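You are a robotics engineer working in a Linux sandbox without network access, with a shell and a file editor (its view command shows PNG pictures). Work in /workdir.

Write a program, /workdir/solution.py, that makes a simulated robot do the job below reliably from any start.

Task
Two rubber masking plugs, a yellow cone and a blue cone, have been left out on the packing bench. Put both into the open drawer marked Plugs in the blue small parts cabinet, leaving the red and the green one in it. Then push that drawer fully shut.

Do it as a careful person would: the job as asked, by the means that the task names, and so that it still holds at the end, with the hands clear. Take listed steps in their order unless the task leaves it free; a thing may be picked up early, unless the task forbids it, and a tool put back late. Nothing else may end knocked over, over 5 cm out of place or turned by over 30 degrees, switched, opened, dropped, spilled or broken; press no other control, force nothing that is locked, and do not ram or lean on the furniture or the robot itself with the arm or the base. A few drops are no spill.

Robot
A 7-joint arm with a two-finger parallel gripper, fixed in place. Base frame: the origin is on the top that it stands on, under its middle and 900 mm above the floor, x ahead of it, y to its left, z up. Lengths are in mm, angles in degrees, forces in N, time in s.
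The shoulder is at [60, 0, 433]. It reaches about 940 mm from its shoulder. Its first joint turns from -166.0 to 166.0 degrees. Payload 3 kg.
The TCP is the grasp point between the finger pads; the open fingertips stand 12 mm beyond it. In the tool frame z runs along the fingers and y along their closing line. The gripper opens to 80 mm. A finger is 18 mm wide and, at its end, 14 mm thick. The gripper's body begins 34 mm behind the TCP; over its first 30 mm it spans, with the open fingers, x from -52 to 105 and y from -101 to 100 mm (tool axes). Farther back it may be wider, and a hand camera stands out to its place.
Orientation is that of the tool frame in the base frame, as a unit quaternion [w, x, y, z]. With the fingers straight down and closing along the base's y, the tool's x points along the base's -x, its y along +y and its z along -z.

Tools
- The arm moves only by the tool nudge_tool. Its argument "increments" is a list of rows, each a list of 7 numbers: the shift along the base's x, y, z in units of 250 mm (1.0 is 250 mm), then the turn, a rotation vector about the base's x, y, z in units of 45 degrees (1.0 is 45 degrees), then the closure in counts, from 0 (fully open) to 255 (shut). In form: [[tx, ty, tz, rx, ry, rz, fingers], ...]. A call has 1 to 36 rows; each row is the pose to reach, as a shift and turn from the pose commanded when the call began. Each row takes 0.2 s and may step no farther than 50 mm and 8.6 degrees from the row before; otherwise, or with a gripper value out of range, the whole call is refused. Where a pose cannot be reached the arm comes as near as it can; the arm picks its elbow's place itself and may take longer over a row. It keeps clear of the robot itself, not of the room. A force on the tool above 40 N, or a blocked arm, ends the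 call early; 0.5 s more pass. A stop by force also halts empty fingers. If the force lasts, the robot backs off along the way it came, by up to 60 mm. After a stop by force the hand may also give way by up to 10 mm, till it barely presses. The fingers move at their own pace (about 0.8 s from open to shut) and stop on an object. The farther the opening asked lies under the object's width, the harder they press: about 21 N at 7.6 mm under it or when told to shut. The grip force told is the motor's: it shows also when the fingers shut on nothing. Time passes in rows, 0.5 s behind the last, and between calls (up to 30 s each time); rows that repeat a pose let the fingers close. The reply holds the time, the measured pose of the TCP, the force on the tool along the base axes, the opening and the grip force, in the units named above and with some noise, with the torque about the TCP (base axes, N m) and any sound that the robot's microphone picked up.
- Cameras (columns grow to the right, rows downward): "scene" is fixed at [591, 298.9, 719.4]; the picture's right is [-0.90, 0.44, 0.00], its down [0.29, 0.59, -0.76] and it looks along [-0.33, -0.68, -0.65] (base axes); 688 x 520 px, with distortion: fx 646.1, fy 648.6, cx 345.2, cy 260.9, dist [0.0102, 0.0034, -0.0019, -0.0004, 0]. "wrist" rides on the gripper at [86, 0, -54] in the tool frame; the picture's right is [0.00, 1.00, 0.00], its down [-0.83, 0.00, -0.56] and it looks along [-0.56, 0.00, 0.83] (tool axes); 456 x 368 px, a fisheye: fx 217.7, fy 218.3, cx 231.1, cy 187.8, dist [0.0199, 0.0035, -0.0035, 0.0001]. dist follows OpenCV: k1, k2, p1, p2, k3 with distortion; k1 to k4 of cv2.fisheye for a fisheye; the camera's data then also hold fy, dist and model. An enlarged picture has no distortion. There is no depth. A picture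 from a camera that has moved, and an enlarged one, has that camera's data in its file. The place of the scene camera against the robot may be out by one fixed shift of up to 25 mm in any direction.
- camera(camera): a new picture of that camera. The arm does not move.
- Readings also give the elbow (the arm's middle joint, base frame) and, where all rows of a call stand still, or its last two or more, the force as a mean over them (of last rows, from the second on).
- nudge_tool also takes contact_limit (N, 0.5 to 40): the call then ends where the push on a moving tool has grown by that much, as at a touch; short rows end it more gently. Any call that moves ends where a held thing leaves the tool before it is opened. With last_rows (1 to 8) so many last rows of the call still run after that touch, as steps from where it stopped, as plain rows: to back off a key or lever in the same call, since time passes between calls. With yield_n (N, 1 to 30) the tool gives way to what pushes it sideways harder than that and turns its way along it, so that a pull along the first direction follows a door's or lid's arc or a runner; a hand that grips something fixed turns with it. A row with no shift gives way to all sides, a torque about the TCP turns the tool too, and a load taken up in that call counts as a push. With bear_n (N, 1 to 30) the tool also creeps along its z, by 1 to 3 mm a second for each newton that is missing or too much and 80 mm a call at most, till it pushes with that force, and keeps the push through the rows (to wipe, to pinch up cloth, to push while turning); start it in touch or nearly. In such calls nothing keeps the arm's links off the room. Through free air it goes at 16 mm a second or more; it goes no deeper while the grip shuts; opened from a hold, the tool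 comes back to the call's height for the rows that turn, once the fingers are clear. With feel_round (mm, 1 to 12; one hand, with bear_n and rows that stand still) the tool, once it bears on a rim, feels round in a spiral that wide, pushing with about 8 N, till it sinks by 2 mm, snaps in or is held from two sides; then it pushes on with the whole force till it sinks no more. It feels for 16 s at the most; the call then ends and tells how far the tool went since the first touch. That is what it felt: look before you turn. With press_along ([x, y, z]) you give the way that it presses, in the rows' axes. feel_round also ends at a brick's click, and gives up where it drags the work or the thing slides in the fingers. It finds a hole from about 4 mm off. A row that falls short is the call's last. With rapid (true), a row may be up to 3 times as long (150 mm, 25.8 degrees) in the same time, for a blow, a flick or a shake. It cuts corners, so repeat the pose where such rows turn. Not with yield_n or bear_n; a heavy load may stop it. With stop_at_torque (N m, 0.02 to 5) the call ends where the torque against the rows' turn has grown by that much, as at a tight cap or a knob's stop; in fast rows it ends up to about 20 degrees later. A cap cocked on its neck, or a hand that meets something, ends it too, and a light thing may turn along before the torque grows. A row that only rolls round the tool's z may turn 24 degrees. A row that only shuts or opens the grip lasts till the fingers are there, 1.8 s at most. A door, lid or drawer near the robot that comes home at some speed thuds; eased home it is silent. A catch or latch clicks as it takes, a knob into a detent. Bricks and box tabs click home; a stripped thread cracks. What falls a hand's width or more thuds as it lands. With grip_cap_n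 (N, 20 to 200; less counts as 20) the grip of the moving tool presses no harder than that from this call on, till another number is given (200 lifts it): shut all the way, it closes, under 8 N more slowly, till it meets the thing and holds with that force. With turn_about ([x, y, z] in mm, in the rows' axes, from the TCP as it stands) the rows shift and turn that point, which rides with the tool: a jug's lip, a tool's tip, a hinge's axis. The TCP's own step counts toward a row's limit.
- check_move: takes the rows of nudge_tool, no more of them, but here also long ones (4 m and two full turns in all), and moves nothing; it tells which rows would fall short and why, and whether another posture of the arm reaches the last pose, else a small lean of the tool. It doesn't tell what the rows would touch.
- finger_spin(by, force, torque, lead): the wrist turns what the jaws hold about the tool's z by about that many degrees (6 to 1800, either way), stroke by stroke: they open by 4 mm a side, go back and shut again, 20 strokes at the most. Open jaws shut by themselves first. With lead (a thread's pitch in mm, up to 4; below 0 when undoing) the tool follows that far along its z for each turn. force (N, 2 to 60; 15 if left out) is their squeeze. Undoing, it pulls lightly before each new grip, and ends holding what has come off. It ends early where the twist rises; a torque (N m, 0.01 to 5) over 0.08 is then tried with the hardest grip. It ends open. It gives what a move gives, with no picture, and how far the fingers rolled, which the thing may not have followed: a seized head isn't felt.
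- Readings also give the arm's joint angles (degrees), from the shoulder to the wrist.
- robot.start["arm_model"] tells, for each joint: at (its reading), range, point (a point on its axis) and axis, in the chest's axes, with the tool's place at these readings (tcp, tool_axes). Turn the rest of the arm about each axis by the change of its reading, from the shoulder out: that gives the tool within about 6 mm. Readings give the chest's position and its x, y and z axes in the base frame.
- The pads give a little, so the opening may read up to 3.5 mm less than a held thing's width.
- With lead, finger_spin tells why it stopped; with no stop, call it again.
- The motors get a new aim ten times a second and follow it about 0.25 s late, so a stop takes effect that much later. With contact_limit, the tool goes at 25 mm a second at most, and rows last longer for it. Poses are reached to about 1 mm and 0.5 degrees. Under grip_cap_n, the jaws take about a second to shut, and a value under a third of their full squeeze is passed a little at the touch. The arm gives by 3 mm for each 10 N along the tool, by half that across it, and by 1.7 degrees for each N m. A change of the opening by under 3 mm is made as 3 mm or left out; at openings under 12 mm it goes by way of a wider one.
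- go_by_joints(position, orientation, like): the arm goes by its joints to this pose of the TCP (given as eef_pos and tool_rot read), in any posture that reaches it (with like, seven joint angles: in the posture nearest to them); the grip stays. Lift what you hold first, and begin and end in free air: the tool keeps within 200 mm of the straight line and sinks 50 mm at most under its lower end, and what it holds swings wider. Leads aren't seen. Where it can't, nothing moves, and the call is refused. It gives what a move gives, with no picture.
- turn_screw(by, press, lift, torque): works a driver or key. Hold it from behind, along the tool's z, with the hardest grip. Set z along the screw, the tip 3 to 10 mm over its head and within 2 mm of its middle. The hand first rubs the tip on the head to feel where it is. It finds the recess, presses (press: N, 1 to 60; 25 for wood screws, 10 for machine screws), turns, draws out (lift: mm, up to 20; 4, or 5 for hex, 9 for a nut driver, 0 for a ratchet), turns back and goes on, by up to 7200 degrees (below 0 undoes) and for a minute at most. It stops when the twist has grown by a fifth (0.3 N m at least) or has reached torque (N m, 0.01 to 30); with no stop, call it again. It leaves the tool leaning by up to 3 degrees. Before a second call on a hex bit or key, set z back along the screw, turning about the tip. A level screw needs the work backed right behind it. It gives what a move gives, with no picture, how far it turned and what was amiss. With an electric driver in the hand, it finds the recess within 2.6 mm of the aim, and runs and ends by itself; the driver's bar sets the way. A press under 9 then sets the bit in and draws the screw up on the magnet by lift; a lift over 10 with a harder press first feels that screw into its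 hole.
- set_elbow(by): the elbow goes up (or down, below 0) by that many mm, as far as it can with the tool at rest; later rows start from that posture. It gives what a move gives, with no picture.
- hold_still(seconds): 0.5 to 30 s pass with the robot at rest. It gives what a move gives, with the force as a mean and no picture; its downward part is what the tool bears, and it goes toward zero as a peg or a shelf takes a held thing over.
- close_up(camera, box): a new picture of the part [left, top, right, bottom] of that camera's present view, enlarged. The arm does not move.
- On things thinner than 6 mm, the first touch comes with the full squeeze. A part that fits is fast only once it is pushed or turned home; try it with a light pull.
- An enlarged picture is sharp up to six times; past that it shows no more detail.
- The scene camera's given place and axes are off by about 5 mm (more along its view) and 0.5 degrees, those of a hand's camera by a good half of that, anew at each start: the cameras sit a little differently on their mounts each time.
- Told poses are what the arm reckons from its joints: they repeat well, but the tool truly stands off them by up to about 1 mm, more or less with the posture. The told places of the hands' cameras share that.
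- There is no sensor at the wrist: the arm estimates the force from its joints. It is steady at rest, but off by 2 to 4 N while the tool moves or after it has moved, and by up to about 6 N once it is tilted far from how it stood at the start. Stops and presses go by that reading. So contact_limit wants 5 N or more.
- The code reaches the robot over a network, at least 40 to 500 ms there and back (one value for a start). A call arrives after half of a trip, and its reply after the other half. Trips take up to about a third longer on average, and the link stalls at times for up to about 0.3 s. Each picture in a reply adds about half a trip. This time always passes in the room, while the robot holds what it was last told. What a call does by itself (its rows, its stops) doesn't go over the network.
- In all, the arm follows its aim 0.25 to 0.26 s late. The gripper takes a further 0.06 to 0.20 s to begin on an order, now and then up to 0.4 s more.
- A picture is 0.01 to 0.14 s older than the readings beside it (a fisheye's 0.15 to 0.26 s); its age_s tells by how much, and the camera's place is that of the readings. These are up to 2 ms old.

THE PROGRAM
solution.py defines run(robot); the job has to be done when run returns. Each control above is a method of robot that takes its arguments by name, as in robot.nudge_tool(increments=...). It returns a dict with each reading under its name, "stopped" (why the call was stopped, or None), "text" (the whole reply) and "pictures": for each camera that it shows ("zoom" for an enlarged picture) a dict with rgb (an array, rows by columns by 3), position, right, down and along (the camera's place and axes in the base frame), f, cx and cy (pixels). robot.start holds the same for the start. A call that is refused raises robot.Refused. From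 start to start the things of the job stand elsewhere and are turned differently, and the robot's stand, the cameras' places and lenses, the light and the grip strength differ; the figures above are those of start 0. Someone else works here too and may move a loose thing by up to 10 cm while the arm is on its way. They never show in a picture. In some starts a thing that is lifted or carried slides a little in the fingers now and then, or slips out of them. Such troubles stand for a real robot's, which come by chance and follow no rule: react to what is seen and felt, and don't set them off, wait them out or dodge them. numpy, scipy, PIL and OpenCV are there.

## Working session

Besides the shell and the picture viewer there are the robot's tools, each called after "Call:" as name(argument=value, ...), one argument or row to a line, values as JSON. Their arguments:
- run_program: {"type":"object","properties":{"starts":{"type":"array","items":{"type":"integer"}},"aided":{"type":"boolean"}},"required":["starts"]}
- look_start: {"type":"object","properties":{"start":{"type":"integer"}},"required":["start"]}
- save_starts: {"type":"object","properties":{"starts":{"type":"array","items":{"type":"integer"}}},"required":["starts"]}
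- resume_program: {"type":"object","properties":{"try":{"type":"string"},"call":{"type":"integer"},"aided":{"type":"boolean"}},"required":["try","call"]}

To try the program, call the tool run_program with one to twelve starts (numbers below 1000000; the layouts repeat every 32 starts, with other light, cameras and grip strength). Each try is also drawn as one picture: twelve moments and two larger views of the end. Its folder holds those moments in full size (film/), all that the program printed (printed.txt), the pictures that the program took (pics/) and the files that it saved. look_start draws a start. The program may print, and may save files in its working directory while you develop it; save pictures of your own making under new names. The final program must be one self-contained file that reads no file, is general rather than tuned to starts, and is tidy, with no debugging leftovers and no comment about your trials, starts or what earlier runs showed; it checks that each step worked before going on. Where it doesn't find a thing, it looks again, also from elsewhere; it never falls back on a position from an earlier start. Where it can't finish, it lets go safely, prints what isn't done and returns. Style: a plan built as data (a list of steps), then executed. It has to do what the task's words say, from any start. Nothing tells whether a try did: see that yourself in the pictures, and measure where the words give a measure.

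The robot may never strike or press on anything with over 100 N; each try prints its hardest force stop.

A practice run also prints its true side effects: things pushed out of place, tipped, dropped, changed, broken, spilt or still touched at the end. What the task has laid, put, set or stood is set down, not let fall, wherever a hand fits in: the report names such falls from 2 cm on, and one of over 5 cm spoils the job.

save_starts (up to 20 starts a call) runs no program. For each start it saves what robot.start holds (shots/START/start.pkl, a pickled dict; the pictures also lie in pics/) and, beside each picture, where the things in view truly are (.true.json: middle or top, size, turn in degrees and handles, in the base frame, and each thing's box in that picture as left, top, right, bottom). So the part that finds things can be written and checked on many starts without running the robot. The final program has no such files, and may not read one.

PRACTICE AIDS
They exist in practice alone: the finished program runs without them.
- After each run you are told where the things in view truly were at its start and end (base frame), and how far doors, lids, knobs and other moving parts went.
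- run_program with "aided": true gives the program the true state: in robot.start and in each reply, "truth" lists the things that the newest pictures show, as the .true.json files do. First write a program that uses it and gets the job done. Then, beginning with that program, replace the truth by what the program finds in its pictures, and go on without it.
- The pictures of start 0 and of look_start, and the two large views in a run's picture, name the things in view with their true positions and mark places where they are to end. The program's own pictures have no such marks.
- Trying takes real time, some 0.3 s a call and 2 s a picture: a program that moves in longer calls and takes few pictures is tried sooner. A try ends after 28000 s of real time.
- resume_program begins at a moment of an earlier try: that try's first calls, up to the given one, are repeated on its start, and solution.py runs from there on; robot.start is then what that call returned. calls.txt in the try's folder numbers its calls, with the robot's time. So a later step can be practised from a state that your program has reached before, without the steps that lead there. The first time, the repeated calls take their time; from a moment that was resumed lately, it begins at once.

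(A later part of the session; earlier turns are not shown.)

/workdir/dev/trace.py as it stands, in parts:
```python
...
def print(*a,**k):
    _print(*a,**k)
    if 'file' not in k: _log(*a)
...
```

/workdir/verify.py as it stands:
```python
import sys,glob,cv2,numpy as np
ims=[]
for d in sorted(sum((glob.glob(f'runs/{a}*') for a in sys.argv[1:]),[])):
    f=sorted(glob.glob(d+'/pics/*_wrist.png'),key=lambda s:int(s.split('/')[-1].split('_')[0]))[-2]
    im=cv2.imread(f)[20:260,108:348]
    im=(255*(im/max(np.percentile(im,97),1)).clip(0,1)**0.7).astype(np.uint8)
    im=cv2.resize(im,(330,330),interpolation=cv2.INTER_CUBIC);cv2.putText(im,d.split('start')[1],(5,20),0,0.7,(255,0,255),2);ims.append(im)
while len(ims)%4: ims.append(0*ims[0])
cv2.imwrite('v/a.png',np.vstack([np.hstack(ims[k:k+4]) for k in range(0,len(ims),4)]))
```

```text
truly, at the end (base frame, mm): plugs parts drawer middle [513.0, -291.0, 40.0], slid to -0.0 (shut 0.0, open 152.0); packing paper wad middle [532.0, 85.0, 21.0]; rivets parts drawer middle [513.0, -291.0, 212.0], slid to 0.0 (shut 0.0, open 152.0); clips parts drawer middle [513.0, -291.0, 126.0], slid to 0.0 (shut 0.0, open 152.0); size five parts drawer middle [513.0, -291.0, 298.0], slid to 0.0 (shut 0.0, open 152.0); pins parts drawer middle [350.0, -291.0, 212.0], slid to 0.0 (shut 0.0, open 152.0); sample box middle [253.0, 70.0, 22.0], turned 170.0 degrees; ties parts drawer middle [350.0, -291.0, 126.0], slid to 0.0 (shut 0.0, open 152.0); size six parts drawer middle [350.0, -291.0, 298.0], slid to 0.0 (shut 0.0, open 152.0); circlips parts drawer middle [676.0, -291.0, 212.0], slid to 0.0 (shut 0.0, open 152.0); lamps parts drawer middle [676.0, -291.0, 126.0], slid to 0.0 (shut 0.0, open 152.0); shims parts drawer middle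 [350.0, -291.0, 40.0], slid to 0.0 (shut 0.0, open 152.0); size four parts drawer middle [676.0, -291.0, 298.0], slid to 0.0 (shut 0.0, open 152.0); caps parts drawer middle [676.0, -291.0, 40.0], slid to 0.0 (shut 0.0, open 152.0); shipping carton middle [810.0, 40.0, 50.0], turned 180.0 degrees; steel shim middle [352.0, -366.0, 22.0], turned -172.0 degrees
truly, parts that move: plugs parts drawer slides from 0 (shut) to 152 (open) mm: 130 at the start, -0 to 130 on the way, -0 at the end; size five parts drawer slides from 0 (shut) to 152 (open) mm: 0 at the start, 0 to 0 on the way, 0 at the end; size six parts drawer slides from 0 (shut) to 152 (open) mm: 0 at the start, 0 to 0 on the way, 0 at the end; rivets parts drawer slides from 0 (shut) to 152 (open) mm: 0 at the start, 0 to 0 on the way, 0 at the end; pins parts drawer slides from 0 (shut) to 152 (open) mm: 0 at the start, 0 to 0 on the way, 0 at the end; clips parts drawer slides from 0 (shut) to 152 (open) mm: 0 at the start, 0 to 0 on the way, 0 at the end; size four parts drawer slides from 0 (shut) to 152 (open) mm: 0 at the start, 0 to 0 on the way, 0 at the end; ties parts drawer slides from 0 (shut) to 152 (open) mm: 0 at the start, 0 to 0 on the way, 0 at the end
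done: find the cabinet and the plugs
done: put the blue plug into the drawer
done: make room beside it
done: put the yellow plug into the drawer
done: see that the plugs are in the drawer
done: push the drawer shut

start 1016: the program ran to its end; ended at 175 s after 86 calls; force stops 0; side effects: none; picture: runs/028_start1016/film.png
truly, at the start (base frame, mm): masking cone middle [338.0, -188.0, 13.0], turned -140.0 degrees; parts plugs top [563.0, -245.0, 21.0], turned 180.0 degrees; masking cone middle [390.0, -178.0, 13.0], turned -42.0 degrees; plugs parts drawer middle [563.0, -211.0, 40.0], slid to 130.0 (shut 0.0, open 152.0); packing paper wad middle [582.0, 35.0, 21.0]; sample box middle [380.0, -16.0, 22.0], turned 170.0 degrees; hex bolt middle [400.0, -336.0, 283.0], turned 166.0 degrees; small hex bolt middle [564.0, -336.0, 283.0], turned -168.0 degrees; size six parts drawer middle [400.0, -341.0, 298.0], slid to 0.0 (shut 0.0, open 152.0); size five parts drawer middle [563.0, -341.0, 298.0], slid to 0.0 (shut 0.0, open 152.0); masking cone middle [566.0, -204.0, 34.0], turned -180.0 degrees; pins parts drawer middle [400.0, -341.0, 212.0], slid to 0.0 (shut 0.0, open 152.0); rivets parts drawer middle [563.0, -341.0, 212.0], slid to 0.0 (shut 0.0, open 152.0)
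truly, at the end (base frame, mm): plugs parts drawer middle [563.0, -341.0, 40.0], slid to -0.0 (shut 0.0, open 152.0); packing paper wad middle [582.0, 35.0, 21.0]; sample box middle [380.0, -16.0, 22.0], turned 170.0 degrees; rivets parts drawer middle [563.0, -341.0, 212.0], slid to 0.0 (shut 0.0, open 152.0); clips parts drawer middle [563.0, -341.0, 126.0], slid to 0.0 (shut 0.0, open 152.0); small hex bolt middle [564.0, -336.0, 283.0], turned -168.0 degrees; size five parts drawer middle [563.0, -341.0, 298.0], slid to 0.0 (shut 0.0, open 152.0); pins parts drawer middle [400.0, -341.0, 212.0], slid to 0.0 (shut 0.0, open 152.0); ties parts drawer middle [400.0, -341.0, 126.0], slid to 0.0 (shut 0.0, open 152.0); hex bolt middle [400.0, -336.0, 283.0], turned 166.0 degrees; size six parts drawer middle [400.0, -341.0, 298.0], slid to 0.0 (shut 0.0, open 152.0); circlips parts drawer middle [726.0, -341.0, 212.0], slid to 0.0 (shut 0.0, open 152.0); lamps parts drawer middle [726.0, -341.0, 126.0], slid to 0.0 (shut 0.0, open 152.0); shims parts drawer middle [400.0, -341.0, 40.0], slid to 0.0 (shut 0.0, open 152.0); size four parts drawer middle [726.0, -341.0, 298.0], slid to 0.0 (shut 0.0, open 152.0); caps parts drawer middle [726.0, -341.0, 40.0], slid to -0.0 (shut 0.0, open 152.0)
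truly, parts that move: plugs parts drawer slides from 0 (shut) to 152 (open) mm: 130 at the start, -0 to 130 on the way, -0 at the end; size six parts drawer slides from 0 (shut) to 152 (open) mm: 0 at the start, 0 to 0 on the way, 0 at the end; size five parts drawer slides from 0 (shut) to 152 (open) mm: 0 at the start, 0 to 0 on the way, 0 at the end; pins parts drawer slides from 0 (shut) to 152 (open) mm: 0 at the start, 0 to 0 on the way, 0 at the end; rivets parts drawer slides from 0 (shut) to 152 (open) mm: 0 at the start, 0 to 0 on the way, 0 at the end; size four parts drawer slides from 0 (shut) to 152 (open) mm: 0 at the start, 0 to 0 on the way, 0 at the end; clips parts drawer slides from 0 (shut) to 152 (open) mm: 0 at the start, 0 to 0 on the way, 0 at the end; ties parts drawer slides from 0 (shut) to 152 (open) mm: 0 at the start, 0 to 0 on the way, 0 at the end
done: find the cabinet and the plugs
done: put the blue plug into the drawer
done: make room beside it
done: put the yellow plug into the drawer
done: see that the plugs are in the drawer
done: push the drawer shut

start 1017: the program ran to its end; ended at 171 s after 81 calls; force stops 0; side effects: none; picture: runs/028_start1017/film.png
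truly, at the start (base frame, mm): masking cone middle [257.0, 148.0, 13.0], turned -78.0 degrees; parts plugs top [571.0, 225.0, 21.0], turned -135.0 degrees; masking cone middle [325.0, 324.0, 13.0], turned -23.0 degrees; plugs parts drawer middle [548.0, 249.0, 40.0], slid to 130.0 (shut 0.0, open 152.0); sample box middle [284.0, 254.0, 22.0], turned -145.0 degrees; packing paper wad middle [387.0, 437.0, 21.0]; size six parts drawer middle [524.0, 41.0, 298.0], slid to 0.0 (shut 0.0, open 152.0); masking cone middle [545.0, 255.0, 34.0], turned -135.0 degrees; small hex bolt middle [636.0, 161.0, 283.0], turned -123.0 degrees; size five parts drawer middle [639.0, 157.0, 298.0], slid to 0.0 (shut 0.0, open 152.0); pins parts drawer middle [524.0, 41.0, 212.0], slid to 0.0 (shut 0.0, open 152.0)
truly, at the end (base frame, mm): plugs parts drawer middle [639.0, 157.0, 40.0], slid to -0.0 (shut 0.0, open 152.0); packing paper wad middle [387.0, 437.0, 21.0]; sample box middle [284.0, 254.0, 22.0], turned -145.0 degrees; rivets parts drawer middle [639.0, 157.0, 212.0], slid to 0.0 (shut 0.0, open 152.0); clips parts drawer middle [639.0, 157.0, 126.0], slid to 0.0 (shut 0.0, open 152.0); small hex bolt middle [636.0, 161.0, 283.0], turned -123.0 degrees; size five parts drawer middle [639.0, 157.0, 298.0], slid to 0.0 (shut 0.0, open 152.0); pins parts drawer middle [524.0, 41.0, 212.0], slid to 0.0 (shut 0.0, open 152.0); ties parts drawer middle [524.0, 41.0, 126.0], slid to 0.0 (shut 0.0, open 152.0); size six parts drawer middle [524.0, 41.0, 298.0], slid to 0.0 (shut 0.0, open 152.0); circlips parts drawer middle [755.0, 272.0, 212.0], slid to 0.0 (shut 0.0, open 152.0); lamps parts drawer middle [755.0, 272.0, 126.0], slid to 0.0 (shut 0.0, open 152.0); shims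 parts drawer middle [524.0, 41.0, 40.0], slid to -0.0 (shut 0.0, open 152.0); size four parts drawer middle [755.0, 272.0, 298.0], slid to 0.0 (shut 0.0, open 152.0); caps parts drawer middle [755.0, 272.0, 40.0], slid to -0.0 (shut 0.0, open 152.0); shipping carton middle [615.0, 601.0, 50.0], turned -135.0 degrees
truly, parts that move: plugs parts drawer slides from 0 (shut) to 152 (open) mm: 130 at the start, -0 to 130 on the way, -0 at the end; size six parts drawer slides from 0 (shut) to 152 (open) mm: 0 at the start, 0 to 0 on the way, 0 at the end; size five parts drawer slides from 0 (shut) to 152 (open) mm: 0 at the start, 0 to 0 on the way, 0 at the end; pins parts drawer slides from 0 (shut) to 152 (open) mm: 0 at the start, 0 to 0 on the way, 0 at the end; rivets parts drawer slides from 0 (shut) to 152 (open) mm: 0 at the start, 0 to 0 on the way, 0 at the end; size four parts drawer slides from 0 (shut) to 152 (open) mm: 0 at the start, 0 to 0 on the way, 0 at the end; circlips parts drawer slides from 0 (shut) to 152 (open) mm: 0 at the start, 0 to 0 on the way, 0 at the end; clips parts drawer slides from 0 (shut) to 152 (open) mm: 0 at the start, 0 to 0 on the way, 0 at the end
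done: find the cabinet and the plugs
done: put the blue plug into the drawer
done: make room beside it
done: put the yellow plug into the drawer
done: see that the plugs are in the drawer
done: push the drawer shut

start 1018: the program ran to its end; ended at 181 s after 83 calls; force stops 0; side effects: none; picture: runs/028_start1018/film.png
truly, at the start (base frame, mm): masking cone middle [280.0, -159.0, 13.0], turned 56.0 degrees; parts plugs top [513.0, -245.0, 21.0], turned 180.0 degrees; masking cone middle [332.0, -144.0, 13.0], turned -1.0 degrees; plugs parts drawer middle [513.0, -211.0, 40.0], slid to 130.0 (shut 0.0, open 152.0); packing paper wad middle [532.0, 35.0, 21.0]; size six parts drawer middle [350.0, -341.0, 298.0], slid to 0.0 (shut 0.0, open 152.0); size five parts drawer middle [513.0, -341.0, 298.0], slid to 0.0 (shut 0.0, open 152.0); sample box middle [216.0, 20.0, 22.0], turned 170.0 degrees
truly, at the end (base frame, mm): plugs parts drawer middle [513.0, -341.0, 40.0], slid to -0.0 (shut 0.0, open 152.0); packing paper wad middle [532.0, 35.0, 21.0]; rivets parts drawer middle [513.0, -341.0, 212.0], slid to 0.0 (shut 0.0, open 152.0); clips parts drawer middle [513.0, -341.0, 126.0], slid to 0.0 (shut 0.0, open 152.0); size five parts drawer middle [513.0, -341.0, 298.0], slid to 0.0 (shut 0.0, open 152.0); pins parts drawer middle [350.0, -341.0, 212.0], slid to 0.0 (shut 0.0, open 152.0); masking cone middle [516.0, -334.0, 34.0], turned -180.0 degrees; ties parts drawer middle [350.0, -341.0, 126.0], slid to 0.0 (shut 0.0, open 152.0); size six parts drawer middle [350.0, -341.0, 298.0], slid to 0.0 (shut 0.0, open 152.0); circlips parts drawer middle [676.0, -341.0, 212.0], slid to 0.0 (shut 0.0, open 152.0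); lamps parts drawer middle [676.0, -341.0, 126.0], slid to 0.0 (shut 0.0, open 152.0); sample box middle [216.0, 20.0, 22.0], turned 170.0 degrees; shims parts drawer middle [350.0, -341.0, 40.0], slid to 0.0 (shut 0.0, open 152.0); size four parts drawer middle [676.0, -341.0, 298.0], slid to 0.0 (shut 0.0, open 152.0); caps parts drawer middle [676.0, -341.0, 40.0], slid to 0.0 (shut 0.0, open 152.0); masking cap middle [678.0, -337.0, 29.0], turned -179.0 degrees
truly, parts that move: plugs parts drawer slides from 0 (shut) to 152 (open) mm: 130 at the start, -0 to 130 on the way, -0 at the end; size six parts drawer slides from 0 (shut) to 152 (open) mm: 0 at the start, 0 to 0 on the way, 0 at the end; size five parts drawer slides from 0 (shut) to 152 (open) mm: 0 at the start, 0 to 0 on the way, 0 at the end; rivets parts drawer slides from 0 (shut) to 152 (open) mm: 0 at the start, 0 to 0 on the way, 0 at the end; pins parts drawer slides from 0 (shut) to 152 (open) mm: 0 at the start, 0 to 0 on the way, 0 at the end; size four parts drawer slides from 0 (shut) to 152 (open) mm: 0 at the start, 0 to 0 on the way, 0 at the end; clips parts drawer slides from 0 (shut) to 152 (open) mm: 0 at the start, 0 to 0 on the way, 0 at the end; circlips parts drawer slides from 0 (shut) to 152 (open) mm: 0 at the start, 0 to 0 on the way, 0 at the end
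done: find the cabinet and the plugs
done: put the blue plug into the drawer
done: make room beside it
done: put the yellow plug into the drawer
done: see that the plugs are in the drawer
done: push the drawer shut

start 1019: the program ran to its end; ended at 214 s after 94 calls; force stops 1, the hardest at 40 N; side effects: none; picture: runs/028_start1019/film.png
truly, at the start (base frame, mm): masking cone middle [-61.0, -199.0, 13.0], turned 166.0 degrees; parts plugs top [119.0, -465.0, 21.0], turned 135.0 degrees; masking cone middle [33.0, -293.0, 13.0], turned 53.0 degrees; plugs parts drawer middle [143.0, -441.0, 40.0], slid to 130.0 (shut 0.0, open 152.0); size five parts drawer middle [51.0, -533.0, 298.0], slid to 0.0 (shut 0.0, open 152.0); size four parts drawer middle [166.0, -649.0, 298.0], slid to 0.0 (shut 0.0, open 152.0); packing paper wad middle [331.0, -281.0, 21.0]; rivets parts drawer middle [51.0, -533.0, 212.0], slid to 0.0 (shut 0.0, open 152.0); circlips parts drawer middle [166.0, -649.0, 212.0], slid to 0.0 (shut 0.0, open 152.0); size six parts drawer middle [-64.0, -418.0, 298.0], slid to 0.0 (shut 0.0, open 152.0); masking cone middle [149.0, -438.0, 34.0], turned 135.0 degrees; small hex bolt middle [0.0, -587.0, 283.0], turned 146.0 degrees; clips parts drawer middle [51.0, -533.0, 126.0], slid to 0.0 (shut 0.0, open 152.0)
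truly, at the end (base frame, mm): plugs parts drawer middle [51.0, -533.0, 40.0], slid to -0.0 (shut 0.0, open 152.0); packing paper wad middle [331.0, -281.0, 21.0]; clips parts drawer middle [51.0, -533.0, 126.0], slid to 0.0 (shut 0.0, open 152.0); sample box middle [215.0, -110.0, 22.0], turned 125.0 degrees; size five parts drawer middle [51.0, -533.0, 298.0], slid to 0.0 (shut 0.0, open 152.0); pins parts drawer middle [-64.0, -418.0, 212.0], slid to 0.0 (shut 0.0, open 152.0); ties parts drawer middle [-64.0, -418.0, 126.0], slid to 0.0 (shut 0.0, open 152.0); size six parts drawer middle [-64.0, -418.0, 298.0], slid to 0.0 (shut 0.0, open 152.0); circlips parts drawer middle [166.0, -649.0, 212.0], slid to 0.0 (shut 0.0, open 152.0); lamps parts drawer middle [166.0, -649.0, 126.0], slid to 0.0 (shut 0.0, open 152.0); shims parts drawer middle [-64.0, -418.0, 40.0], slid to -0.0 (shut 0.0, open 152.0); size four parts drawer middle [166.0, -649.0, 298.0], slid to 0.0 (shut 0.0, open 152.0); caps parts drawer middle [166.0, -649.0, 40.0], slid to 0.0 (shut 0.0, open 152.0); shipping carton middle [495.0, -509.0, 50.0], turned 135.0 degrees; hex bolt middle [-117.0, -471.0, 283.0], turned 147.0 degrees; steel shim middle [-116.0, -472.0, 22.0], turned 143.0 degrees
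truly, parts that move: plugs parts drawer slides from 0 (shut) to 152 (open) mm: 130 at the start, -0 to 130 on the way, -0 at the end; size five parts drawer slides from 0 (shut) to 152 (open) mm: 0 at the start, 0 to 0 on the way, 0 at the end; size four parts drawer slides from 0 (shut) to 152 (open) mm: 0 at the start, 0 to 0 on the way, 0 at the end; rivets parts drawer slides from 0 (shut) to 152 (open) mm: 0 at the start, 0 to 0 on the way, 0 at the end; circlips parts drawer slides from 0 (shut) to 152 (open) mm: 0 at the start, 0 to 0 on the way, 0 at the end; size six parts drawer slides from 0 (shut) to 152 (open) mm: 0 at the start, 0 to 0 on the way, 0 at the end; clips parts drawer slides from 0 (shut) to 152 (open) mm: 0 at the start, 0 to 0 on the way, 0 at the end; pins parts drawer slides from 0 (shut) to 152 (open) mm: 0 at the start, 0 to 0 on the way, 0 at the end
done: find the cabinet and the plugs
done: put the blue plug into the drawer
done: make room beside it
done: put the yellow plug into the drawer
done: see that the plugs are in the drawer
done: push the drawer shut

start 1020: the program ran to its end; ended at 201 s after 98 calls; force stops 0; side effects: none; picture: runs/028_start1020/film.png
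truly, at the start (base frame, mm): masking cone middle [46.0, -296.0, 13.0], turned -178.0 degrees; parts plugs top [190.0, -536.0, 21.0], turned 135.0 degrees; masking cone middle [149.0, -266.0, 13.0], turned 179.0 degrees; plugs parts drawer middle [213.0, -512.0, 40.0], slid to 130.0 (shut 0.0, open 152.0); size six parts drawer middle [6.0, -489.0, 298.0], slid to 0.0 (shut 0.0, open 152.0); pins parts drawer middle [6.0, -489.0, 212.0], slid to 0.0 (shut 0.0, open 152.0); size eight parts drawer middle [-109.0, -374.0, 298.0], slid to 0.0 (shut 0.0, open 152.0); size five parts drawer middle [122.0, -604.0, 298.0], slid to 0.0 (shut 0.0, open 152.0); springs parts drawer middle [-109.0, -374.0, 212.0], slid to 0.0 (shut 0.0, open 152.0); rivets parts drawer middle [122.0, -604.0, 212.0], slid to 0.0 (shut 0.0, open 152.0); ties parts drawer middle [6.0, -489.0, 126.0], slid to 0.0 (shut 0.0, open 152.0); tips parts drawer middle [-109.0, -374.0, 126.0], slid to 0.0 (shut 0.0, open 152.0); spray nozzle middle [-105.0, -371.0, 128.0], turned 123.0 degrees; clips parts drawer middle [122.0, -604.0, 126.0], slid to 0.0 (shut 0.0, open 152.0); size ten parts drawer middle [-224.0, -258.0, 298.0], slid to 0.0 (shut 0.0, open 152.0); size four parts drawer middle [237.0, -719.0, 298.0], slid to 0.0 (shut 0.0, open 152.0)
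truly, at the end (base frame, mm): plugs parts drawer middle [122.0, -604.0, 40.0], slid to -0.0 (shut 0.0, open 152.0); packing paper wad middle [401.0, -352.0, 21.0]; sample box middle [280.0, -252.0, 22.0], turned 125.0 degrees; rivets parts drawer middle [122.0, -604.0, 212.0], slid to 0.0 (shut 0.0, open 152.0); clips parts drawer middle [122.0, -604.0, 126.0], slid to 0.0 (shut 0.0, open 152.0); size five parts drawer middle [122.0, -604.0, 298.0], slid to 0.0 (shut 0.0, open 152.0); ties parts drawer middle [6.0, -489.0, 126.0], slid to 0.0 (shut 0.0, open 152.0); size six parts drawer middle [6.0, -489.0, 298.0], slid to 0.0 (shut 0.0, open 152.0); circlips parts drawer middle [237.0, -719.0, 212.0], slid to 0.0 (shut 0.0, open 152.0); lamps parts drawer middle [237.0, -719.0, 126.0], slid to 0.0 (shut 0.0, open 152.0); shims parts drawer middle [6.0, -489.0, 40.0], slid to 0.0 (shut 0.0, open 152.0); size four parts drawer middle [237.0, -719.0, 298.0], slid to 0.0 (shut 0.0, open 152.0); caps parts drawer middle [237.0, -719.0, 40.0], slid to 0.0 (shut 0.0, open 152.0); shipping carton middle [566.0, -580.0, 50.0], turned 135.0 degrees; steel shim middle [-45.0, -543.0, 22.0], turned 143.0 degrees; springs parts drawer middle [-109.0, -374.0, 212.0], slid to 0.0 (shut 0.0, open 152.0)
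truly, parts that move: plugs parts drawer slides from 0 (shut) to 152 (open) mm: 130 at the start, -0 to 130 on the way, -0 at the end; size six parts drawer slides from 0 (shut) to 152 (open) mm: 0 at the start, 0 to 0 on the way, 0 at the end; pins parts drawer slides from 0 (shut) to 152 (open) mm: 0 at the start, 0 to 0 on the way, 0 at the end; size eight parts drawer slides from 0 (shut) to 152 (open) mm: 0 at the start, 0 to 0 on the way, 0 at the end; size five parts drawer slides from 0 (shut) to 152 (open) mm: 0 at the start, 0 to 0 on the way, 0 at the end; springs parts drawer slides from 0 (shut) to 152 (open) mm: 0 at the start, 0 to 0 on the way, 0 at the end; rivets parts drawer slides from 0 (shut) to 152 (open) mm: 0 at the start, 0 to 0 on the way, 0 at the end; ties parts drawer slides from 0 (shut) to 152 (open) mm: 0 at the start, 0 to 0 on the way, 0 at the end
done: find the cabinet and the plugs
  setback: the blue plug is not between the fingers
done: put the blue plug into the drawer
done: make room beside it
done: put the yellow plug into the drawer
done: see that the plugs are in the drawer
done: push the drawer shut

start 1021: the program ran to its end; ended at 374 s after 170 calls; force stops 0; side effects: none; picture: runs/028_start1021/film.png
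truly, at the start (base frame, mm): masking cone middle [135.0, -183.0, 13.0], turned 36.0 degrees; parts plugs top [119.0, -465.0, 21.0], turned 135.0 degrees; masking cone middle [160.0, -348.0, 13.0], turned 4.0 degrees; plugs parts drawer middle [143.0, -441.0, 40.0], slid to 130.0 (shut 0.0, open 152.0); size four parts drawer middle [166.0, -649.0, 298.0], slid to 0.0 (shut 0.0, open 152.0); size five parts drawer middle [51.0, -533.0, 298.0], slid to 0.0 (shut 0.0, open 152.0); circlips parts drawer middle [166.0, -649.0, 212.0], slid to 0.0 (shut 0.0, open 152.0); rivets parts drawer middle [51.0, -533.0, 212.0], slid to 0.0 (shut 0.0, open 152.0); packing paper wad middle [331.0, -281.0, 21.0]; masking cone middle [149.0, -438.0, 34.0], turned 135.0 degrees; lamps parts drawer middle [166.0, -649.0, 126.0], slid to 0.0 (shut 0.0, open 152.0); clips parts drawer middle [51.0, -533.0, 126.0], slid to 0.0 (shut 0.0, open 152.0); size three parts drawer middle [281.0, -764.0, 298.0], slid to 0.0 (shut 0.0, open 152.0); shipping carton middle [495.0, -509.0, 50.0], turned 135.0 degrees; size six parts drawer middle [-64.0, -418.0, 298.0], slid to 0.0 (shut 0.0, open 152.0); masking cone middle [90.0, -493.0, 34.0], turned 132.0 degrees
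truly, at the end (base frame, mm): plugs parts drawer middle [51.0, -533.0, 40.0], slid to -0.0 (shut 0.0, open 152.0); packing paper wad middle [331.0, -281.0, 21.0]; rivets parts drawer middle [51.0, -533.0, 212.0], slid to 0.0 (shut 0.0, open 152.0); sample box middle [207.0, -118.0, 22.0], turned 125.0 degrees; clips parts drawer middle [51.0, -533.0, 126.0], slid to 0.0 (shut 0.0, open 152.0); size five parts drawer middle [51.0, -533.0, 298.0], slid to 0.0 (shut 0.0, open 152.0); pins parts drawer middle [-64.0, -418.0, 212.0], slid to 0.0 (shut 0.0, open 152.0); ties parts drawer middle [-64.0, -418.0, 126.0], slid to 0.0 (shut 0.0, open 152.0); size six parts drawer middle [-64.0, -418.0, 298.0], slid to 0.0 (shut 0.0, open 152.0); circlips parts drawer middle [166.0, -649.0, 212.0], slid to 0.0 (shut 0.0, open 152.0); lamps parts drawer middle [166.0, -649.0, 126.0], slid to 0.0 (shut 0.0, open 152.0); shims parts drawer middle [-64.0, -418.0, 40.0], slid to 0.0 (shut 0.0, open 152.0); size four parts drawer middle [166.0, -649.0, 298.0], slid to 0.0 (shut 0.0, open 152.0); caps parts drawer middle [166.0, -649.0, 40.0], slid to -0.0 (shut 0.0, open 152.0); shipping carton middle [495.0, -509.0, 50.0], turned 135.0 degrees; steel shim middle [-116.0, -472.0, 22.0], turned 143.0 degrees
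truly, parts that move: plugs parts drawer slides from 0 (shut) to 152 (open) mm: 130 at the start, -0 to 130 on the way, -0 at the end; size four parts drawer slides from 0 (shut) to 152 (open) mm: 0 at the start, 0 to 0 on the way, 0 at the end; size five parts drawer slides from 0 (shut) to 152 (open) mm: 0 at the start, 0 to 0 on the way, 0 at the end; circlips parts drawer slides from 0 (shut) to 152 (open) mm: 0 at the start, 0 to 0 on the way, 0 at the end; rivets parts drawer slides from 0 (shut) to 152 (open) mm: 0 at the start, 0 to 0 on the way, 0 at the end; lamps parts drawer slides from 0 (shut) to 152 (open) mm: 0 at the start, 0 to 0 on the way, 0 at the end; clips parts drawer slides from 0 (shut) to 152 (open) mm: 0 at the start, 0 to 0 on the way, 0 at the end; size three parts drawer slides from 0 (shut) to 152 (open) mm: 0 at the start, 0 to 0 on the way, 0 at the end
done: find the cabinet and the plugs
  setback: the blue plug is not where it was
done: put the blue plug into the drawer
done: make room beside it
  setback: a move was stopped (the held thing left the tool; the commanded pose is now the measured one)
done: put the yellow plug into the drawer
done: see that the plugs are in the drawer
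done: push the drawer shut

start 1022: the program ran to its end; ended at 230 s after 120 calls; force stops 0; side effects: none; picture: runs/028_start1022/film.png
truly, at the start (base frame, mm): masking cone middle [355.0, 99.0, 13.0], turned -17.0 degrees; parts plugs top [536.0, 190.0, 21.0], turned -135.0 degrees; masking cone middle [339.0, 327.0, 13.0], turned -55.0 degrees; plugs parts drawer middle [512.0, 213.0, 40.0], slid to 130.0 (shut 0.0, open 152.0); hex bolt middle [427.0, -165.0, 285.0], turned -143.0 degrees; hex bolt middle [542.0, -46.0, 283.0], turned -123.0 degrees; size six parts drawer middle [489.0, 6.0, 298.0], slid to 0.0 (shut 0.0, open 152.0); size eight parts drawer middle [374.0, -109.0, 298.0], slid to 0.0 (shut 0.0, open 152.0); pins parts drawer middle [489.0, 6.0, 212.0], slid to 0.0 (shut 0.0, open 152.0); springs parts drawer middle [374.0, -109.0, 212.0], slid to 0.0 (shut 0.0, open 152.0); size five parts drawer middle [604.0, 121.0, 298.0], slid to 0.0 (shut 0.0, open 152.0); small hex bolt middle [658.0, 70.0, 283.0], turned -124.0 degrees; ties parts drawer middle [489.0, 6.0, 126.0], slid to 0.0 (shut 0.0, open 152.0); tips parts drawer middle [374.0, -109.0, 126.0], slid to 0.0 (shut 0.0, open 152.0); rivets parts drawer middle [604.0, 121.0, 212.0], slid to 0.0 (shut 0.0, open 152.0); clips parts drawer middle [604.0, 121.0, 126.0], slid to 0.0 (shut 0.0, open 152.0)
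truly, at the end (base frame, mm): plugs parts drawer middle [604.0, 121.0, 40.0], slid to -0.0 (shut 0.0, open 152.0); packing paper wad middle [352.0, 401.0, 21.0]; sample box middle [255.0, 211.0, 22.0], turned -145.0 degrees; rivets parts drawer middle [604.0, 121.0, 212.0], slid to 0.0 (shut 0.0, open 152.0); clips parts drawer middle [604.0, 121.0, 126.0], slid to 0.0 (shut 0.0, open 152.0); size five parts drawer middle [604.0, 121.0, 298.0], slid to 0.0 (shut 0.0, open 152.0); pins parts drawer middle [489.0, 6.0, 212.0], slid to 0.0 (shut 0.0, open 152.0); masking cone middle [601.0, 128.0, 34.0], turned -135.0 degrees; ties parts drawer middle [489.0, 6.0, 126.0], slid to 0.0 (shut 0.0, open 152.0); size six parts drawer middle [489.0, 6.0, 298.0], slid to 0.0 (shut 0.0, open 152.0); lamps parts drawer middle [719.0, 237.0, 126.0], slid to 0.0 (shut 0.0, open 152.0); shims parts drawer middle [489.0, 6.0, 40.0], slid to -0.0 (shut 0.0, open 152.0); small hex bolt middle [658.0, 70.0, 283.0], turned -124.0 degrees; caps parts drawer middle [719.0, 237.0, 40.0], slid to 0.0 (shut 0.0, open 152.0); shipping carton middle [580.0, 566.0, 50.0], turned -135.0 degrees; hex bolt middle [542.0, -46.0, 283.0], turned -123.0 degrees
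truly, parts that move: plugs parts drawer slides from 0 (shut) to 152 (open) mm: 130 at the start, -0 to 130 on the way, -0 at the end; size six parts drawer slides from 0 (shut) to 152 (open) mm: 0 at the start, 0 to 0 on the way, 0 at the end; size eight parts drawer slides from 0 (shut) to 152 (open) mm: 0 at the start, 0 to 0 on the way, 0 at the end; pins parts drawer slides from 0 (shut) to 152 (open) mm: 0 at the start, 0 to 0 on the way, 0 at the end; springs parts drawer slides from 0 (shut) to 152 (open) mm: 0 at the start, 0 to 0 on the way, 0 at the end; size five parts drawer slides from 0 (shut) to 152 (open) mm: 0 at the start, 0 to 0 on the way, 0 at the end; ties parts drawer slides from 0 (shut) to 152 (open) mm: 0 at the start, 0 to 0 on the way, 0 at the end; tips parts drawer slides from 0 (shut) to 152 (open) mm: 0 at the start, 0 to 0 on the way, 0 at the end
done: find the cabinet and the plugs
done: put the blue plug into the drawer
done: make room beside it
  setback: the yellow plug is not between the fingers
  setback: the yellow plug is not where it was
done: put the yellow plug into the drawer
done: see that the plugs are in the drawer
done: push the drawer shut

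start 1023: the program ran to its end; ended at 171 s after 81 calls; force stops 0; side effects: none; picture: runs/028_start1023/film.png
truly, at the start (base frame, mm): masking cone middle [326.0, -74.0, 13.0], turned -9.0 degrees; parts plugs top [513.0, -245.0, 21.0], turned 180.0 degrees; masking cone middle [420.0, -161.0, 13.0], turned -59.0 degrees; plugs parts drawer middle [513.0, -211.0, 40.0], slid to 130.0 (shut 0.0, open 152.0); size six parts drawer middle [350.0, -341.0, 298.0], slid to 0.0 (shut 0.0, open 152.0); size five parts drawer middle [513.0, -341.0, 298.0], slid to 0.0 (shut 0.0, open 152.0); pins parts drawer middle [350.0, -341.0, 212.0], slid to 0.0 (shut 0.0, open 152.0); size eight parts drawer middle [187.0, -341.0, 298.0], slid to 0.0 (shut 0.0, open 152.0); rivets parts drawer middle [513.0, -341.0, 212.0], slid to 0.0 (shut 0.0, open 152.0); springs parts drawer middle [187.0, -341.0, 212.0], slid to 0.0 (shut 0.0, open 152.0); ties parts drawer middle [350.0, -341.0, 126.0], slid to 0.0 (shut 0.0, open 152.0); clips parts drawer middle [513.0, -341.0, 126.0], slid to 0.0 (shut 0.0, open 152.0); size four parts drawer middle [676.0, -341.0, 298.0], slid to 0.0 (shut 0.0, open 152.0); tips parts drawer middle [187.0, -341.0, 126.0], slid to 0.0 (shut 0.0, open 152.0); spray nozzle middle [188.0, -337.0, 128.0], turned 168.0 degrees; spray nozzle middle [186.0, -418.0, 128.0], turned -176.0 degrees
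truly, at the end (base frame, mm): plugs parts drawer middle [513.0, -341.0, 40.0], slid to -0.0 (shut 0.0, open 152.0); packing paper wad middle [532.0, 35.0, 21.0]; sample box middle [374.0, 20.0, 22.0], turned 170.0 degrees; rivets parts drawer middle [513.0, -341.0, 212.0], slid to 0.0 (shut 0.0, open 152.0); clips parts drawer middle [513.0, -341.0, 126.0], slid to 0.0 (shut 0.0, open 152.0); size five parts drawer middle [513.0, -341.0, 298.0], slid to 0.0 (shut 0.0, open 152.0); ties parts drawer middle [350.0, -341.0, 126.0], slid to 0.0 (shut 0.0, open 152.0); circlips parts drawer middle [676.0, -341.0, 212.0], slid to 0.0 (shut 0.0, open 152.0); lamps parts drawer middle [676.0, -341.0, 126.0], slid to 0.0 (shut 0.0, open 152.0); shims parts drawer middle [350.0, -341.0, 40.0], slid to -0.0 (shut 0.0, open 152.0); size four parts drawer middle [676.0, -341.0, 298.0], slid to 0.0 (shut 0.0, open 152.0); caps parts drawer middle [676.0, -341.0, 40.0], slid to -0.0 (shut 0.0, open 152.0); shipping carton middle [810.0, -10.0, 50.0], turned 180.0 degrees; steel shim middle [352.0, -416.0, 22.0], turned -172.0 degrees; springs parts drawer middle [187.0, -341.0, 212.0], slid to 0.0 (shut 0.0, open 152.0); spray nozzle middle [188.0, -337.0, 128.0], turned 168.0 degrees
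truly, parts that move: plugs parts drawer slides from 0 (shut) to 152 (open) mm: 130 at the start, -0 to 130 on the way, -0 at the end; size six parts drawer slides from 0 (shut) to 152 (open) mm: 0 at the start, 0 to 0 on the way, 0 at the end; size five parts drawer slides from 0 (shut) to 152 (open) mm: 0 at the start, 0 to 0 on the way, 0 at the end; pins parts drawer slides from 0 (shut) to 152 (open) mm: 0 at the start, 0 to 0 on the way, 0 at the end; size eight parts drawer slides from 0 (shut) to 152 (open) mm: 0 at the start, 0 to 0 on the way, 0 at the end; rivets parts drawer slides from 0 (shut) to 152 (open) mm: 0 at the start, 0 to 0 on the way, 0 at the end; springs parts drawer slides from 0 (shut) to 152 (open) mm: 0 at the start, 0 to 0 on the way, 0 at the end; ties parts drawer slides from 0 (shut) to 152 (open) mm: 0 at the start, 0 to 0 on the way, 0 at the end
done: find the cabinet and the plugs
done: put the blue plug into the drawer
done: make room beside it
done: put the yellow plug into the drawer
done: see that the plugs are in the drawer
done: push the drawer shut
```

```bash
cd /workdir; python verify.py 028_; for s in 1019; do wc -l runs/028_start$s/calls.txt; cut -c1-190 runs/028_start$s/calls.txt | grep -n -i 'stop\|force\|block' | head; tail -14 runs/028_start$s/calls.txt | cut -c1-200; done; grep -il 'block' runs/028_*/calls.txt
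```

```text
92 runs/028_start1019/calls.txt
79 181.5 s camera
80 183.3 s go_by_joints
81 183.7 s camera
82 186.8 s go_by_joints
83 189.0 s nudge_tool
84 192.2 s nudge_tool
85 198.4 s nudge_tool
86 202.3 s nudge_tool
87 204.6 s nudge_tool
88 206.4 s nudge_tool
89 208.7 s go_by_joints
90 210.8 s go_by_joints
91 213.0 s nudge_tool
92 213.3 s camera
```

View /workdir/v/a.png

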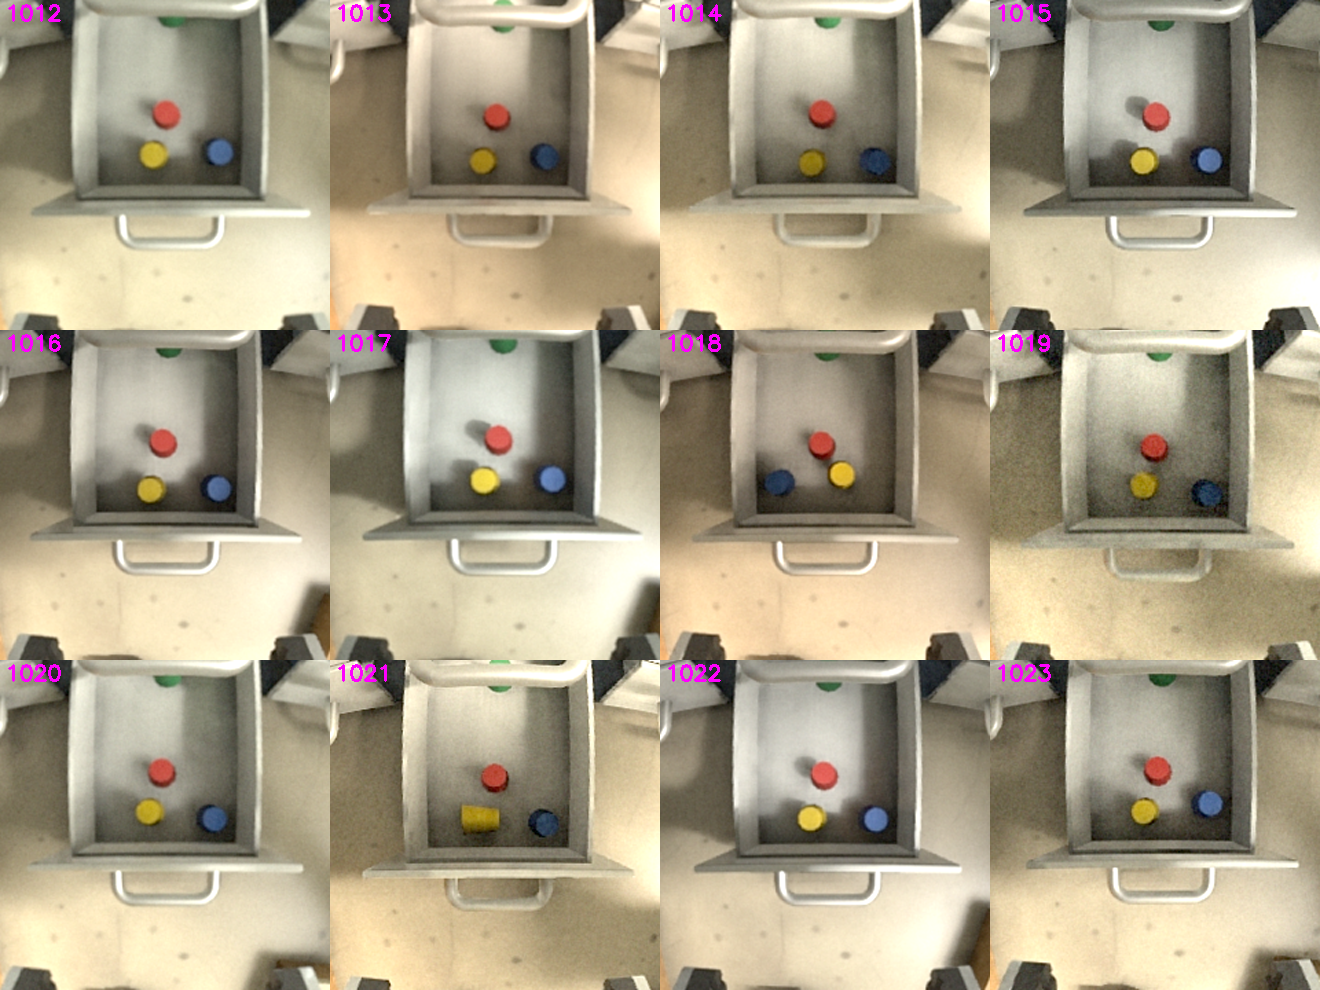

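```bash
cd /workdir; cp solution.py final_keep.py; cat > solution.py <<'E'
def run(robot):
    print(robot.start['text'][:500])
E
```

```text
(no output)
```

Call:
resume_program(
  try="028_start1019",
  call=86,
)

```text
start 1019: the program ran to its end; ended at 201 s after 0 calls; force stops 1, the hardest at 40 N; side effects: parts plugs is still touched; picture: runs/029_start1019/film.png
truly, at the start (base frame, mm): masking cone middle [-61.0, -199.0, 13.0], turned 166.0 degrees; parts plugs top [119.0, -465.0, 21.0], turned 135.0 degrees; masking cone middle [33.0, -293.0, 13.0], turned 53.0 degrees; plugs parts drawer middle [143.0, -441.0, 40.0], slid to 130.0 (shut 0.0, open 152.0); size five parts drawer middle [51.0, -533.0, 298.0], slid to 0.0 (shut 0.0, open 152.0); size four parts drawer middle [166.0, -649.0, 298.0], slid to 0.0 (shut 0.0, open 152.0); packing paper wad middle [331.0, -281.0, 21.0]; rivets parts drawer middle [51.0, -533.0, 212.0], slid to 0.0 (shut 0.0, open 152.0); circlips parts drawer middle [166.0, -649.0, 212.0], slid to 0.0 (shut 0.0, open 152.0); size six parts drawer middle [-64.0, -418.0, 298.0], slid to 0.0 (shut 0.0, open 152.0); masking cone middle [149.0, -438.0, 34.0], turned 135.0 degrees; small hex bolt middle [0.0, -587.0, 283.0], turned 146.0 degrees; clips parts drawer middle [51.0, -533.0, 126.0], slid to 0.0 (shut 0.0, open 152.0)
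truly, at the end (base frame, mm): masking cone middle [54.0, -480.0, 34.0], turned 7.0 degrees; plugs parts drawer middle [51.0, -533.0, 40.0], slid to -0.0 (shut 0.0, open 152.0); clips parts drawer middle [51.0, -533.0, 126.0], slid to 0.0 (shut 0.0, open 152.0); shims parts drawer middle [-64.0, -418.0, 40.0], slid to -0.0 (shut 0.0, open 152.0); rivets parts drawer middle [51.0, -533.0, 212.0], slid to 0.0 (shut 0.0, open 152.0); caps parts drawer middle [166.0, -649.0, 40.0], slid to 0.0 (shut 0.0, open 152.0); ties parts drawer middle [-64.0, -418.0, 126.0], slid to 0.0 (shut 0.0, open 152.0); lamps parts drawer middle [166.0, -649.0, 126.0], slid to 0.0 (shut 0.0, open 152.0); pins parts drawer middle [-64.0, -418.0, 212.0], slid to 0.0 (shut 0.0, open 152.0); circlips parts drawer middle [166.0, -649.0, 212.0], slid to 0.0 (shut 0.0, open 152.0); packing paper wad middle [331.0, -281.0, 21.0]; size five parts drawer middle [51.0, -533.0, 298.0], slid to 0.0 (shut 0.0, open 152.0); size six parts drawer middle [-64.0, -418.0, 298.0], slid to 0.0 (shut 0.0, open 152.0); size four parts drawer middle [166.0, -649.0, 298.0], slid to 0.0 (shut 0.0, open 152.0); hex bolt middle [-117.0, -471.0, 283.0], turned 147.0 degrees; masking cone middle [285.0, -758.0, 34.0], turned 148.0 degrees
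truly, parts that move: plugs parts drawer slides from 0 (shut) to 152 (open) mm: 130 at the start, -0 to 130 on the way, -0 at the end; size five parts drawer slides from 0 (shut) to 152 (open) mm: 0 at the start, 0 to 0 on the way, 0 at the end; size four parts drawer slides from 0 (shut) to 152 (open) mm: 0 at the start, 0 to 0 on the way, 0 at the end; rivets parts drawer slides from 0 (shut) to 152 (open) mm: 0 at the start, 0 to 0 on the way, 0 at the end; circlips parts drawer slides from 0 (shut) to 152 (open) mm: 0 at the start, 0 to 0 on the way, 0 at the end; size six parts drawer slides from 0 (shut) to 152 (open) mm: 0 at the start, 0 to 0 on the way, 0 at the end; clips parts drawer slides from 0 (shut) to 152 (open) mm: 0 at the start, 0 to 0 on the way, 0 at the end; pins parts drawer slides from 0 (shut) to 152 (open) mm: 0 at the start, 0 to 0 on the way, 0 at the end
t: 201.1
eef_pos: [129.4, -452.7, 49.9]
tool_rot: [-0.401, -0.349, 0.83, -0.168]
force: [-0.2, 2.7, 0.2]
wrist_torque: [-0.25, 0.17, 0.37]
grip_width: 0.0
grasp_force: 25.5
joint angles: [-57.6, 41.4, -11.1, 132.5, -107.5, 42.4, -5.2]
elbow: [190.9, -235.9, 616.1]
joints allow a turn about the tool's z of: [130.0, -210.0]
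chest position: [0.0, -0.1, 433.1]
chest axes: [[1.0, 0.0, 0.0], [0.0, 1.0, 0.0], [0.0, 0.0, 1.0]]
heard: thud
stops so far: 1, the hardest at 40 N
stopped in row 15: the force
```

```bash
cd /workdir; cp final_keep.py solution.py; cmp solution.py sol.py && echo restored
```

```text
restored
```

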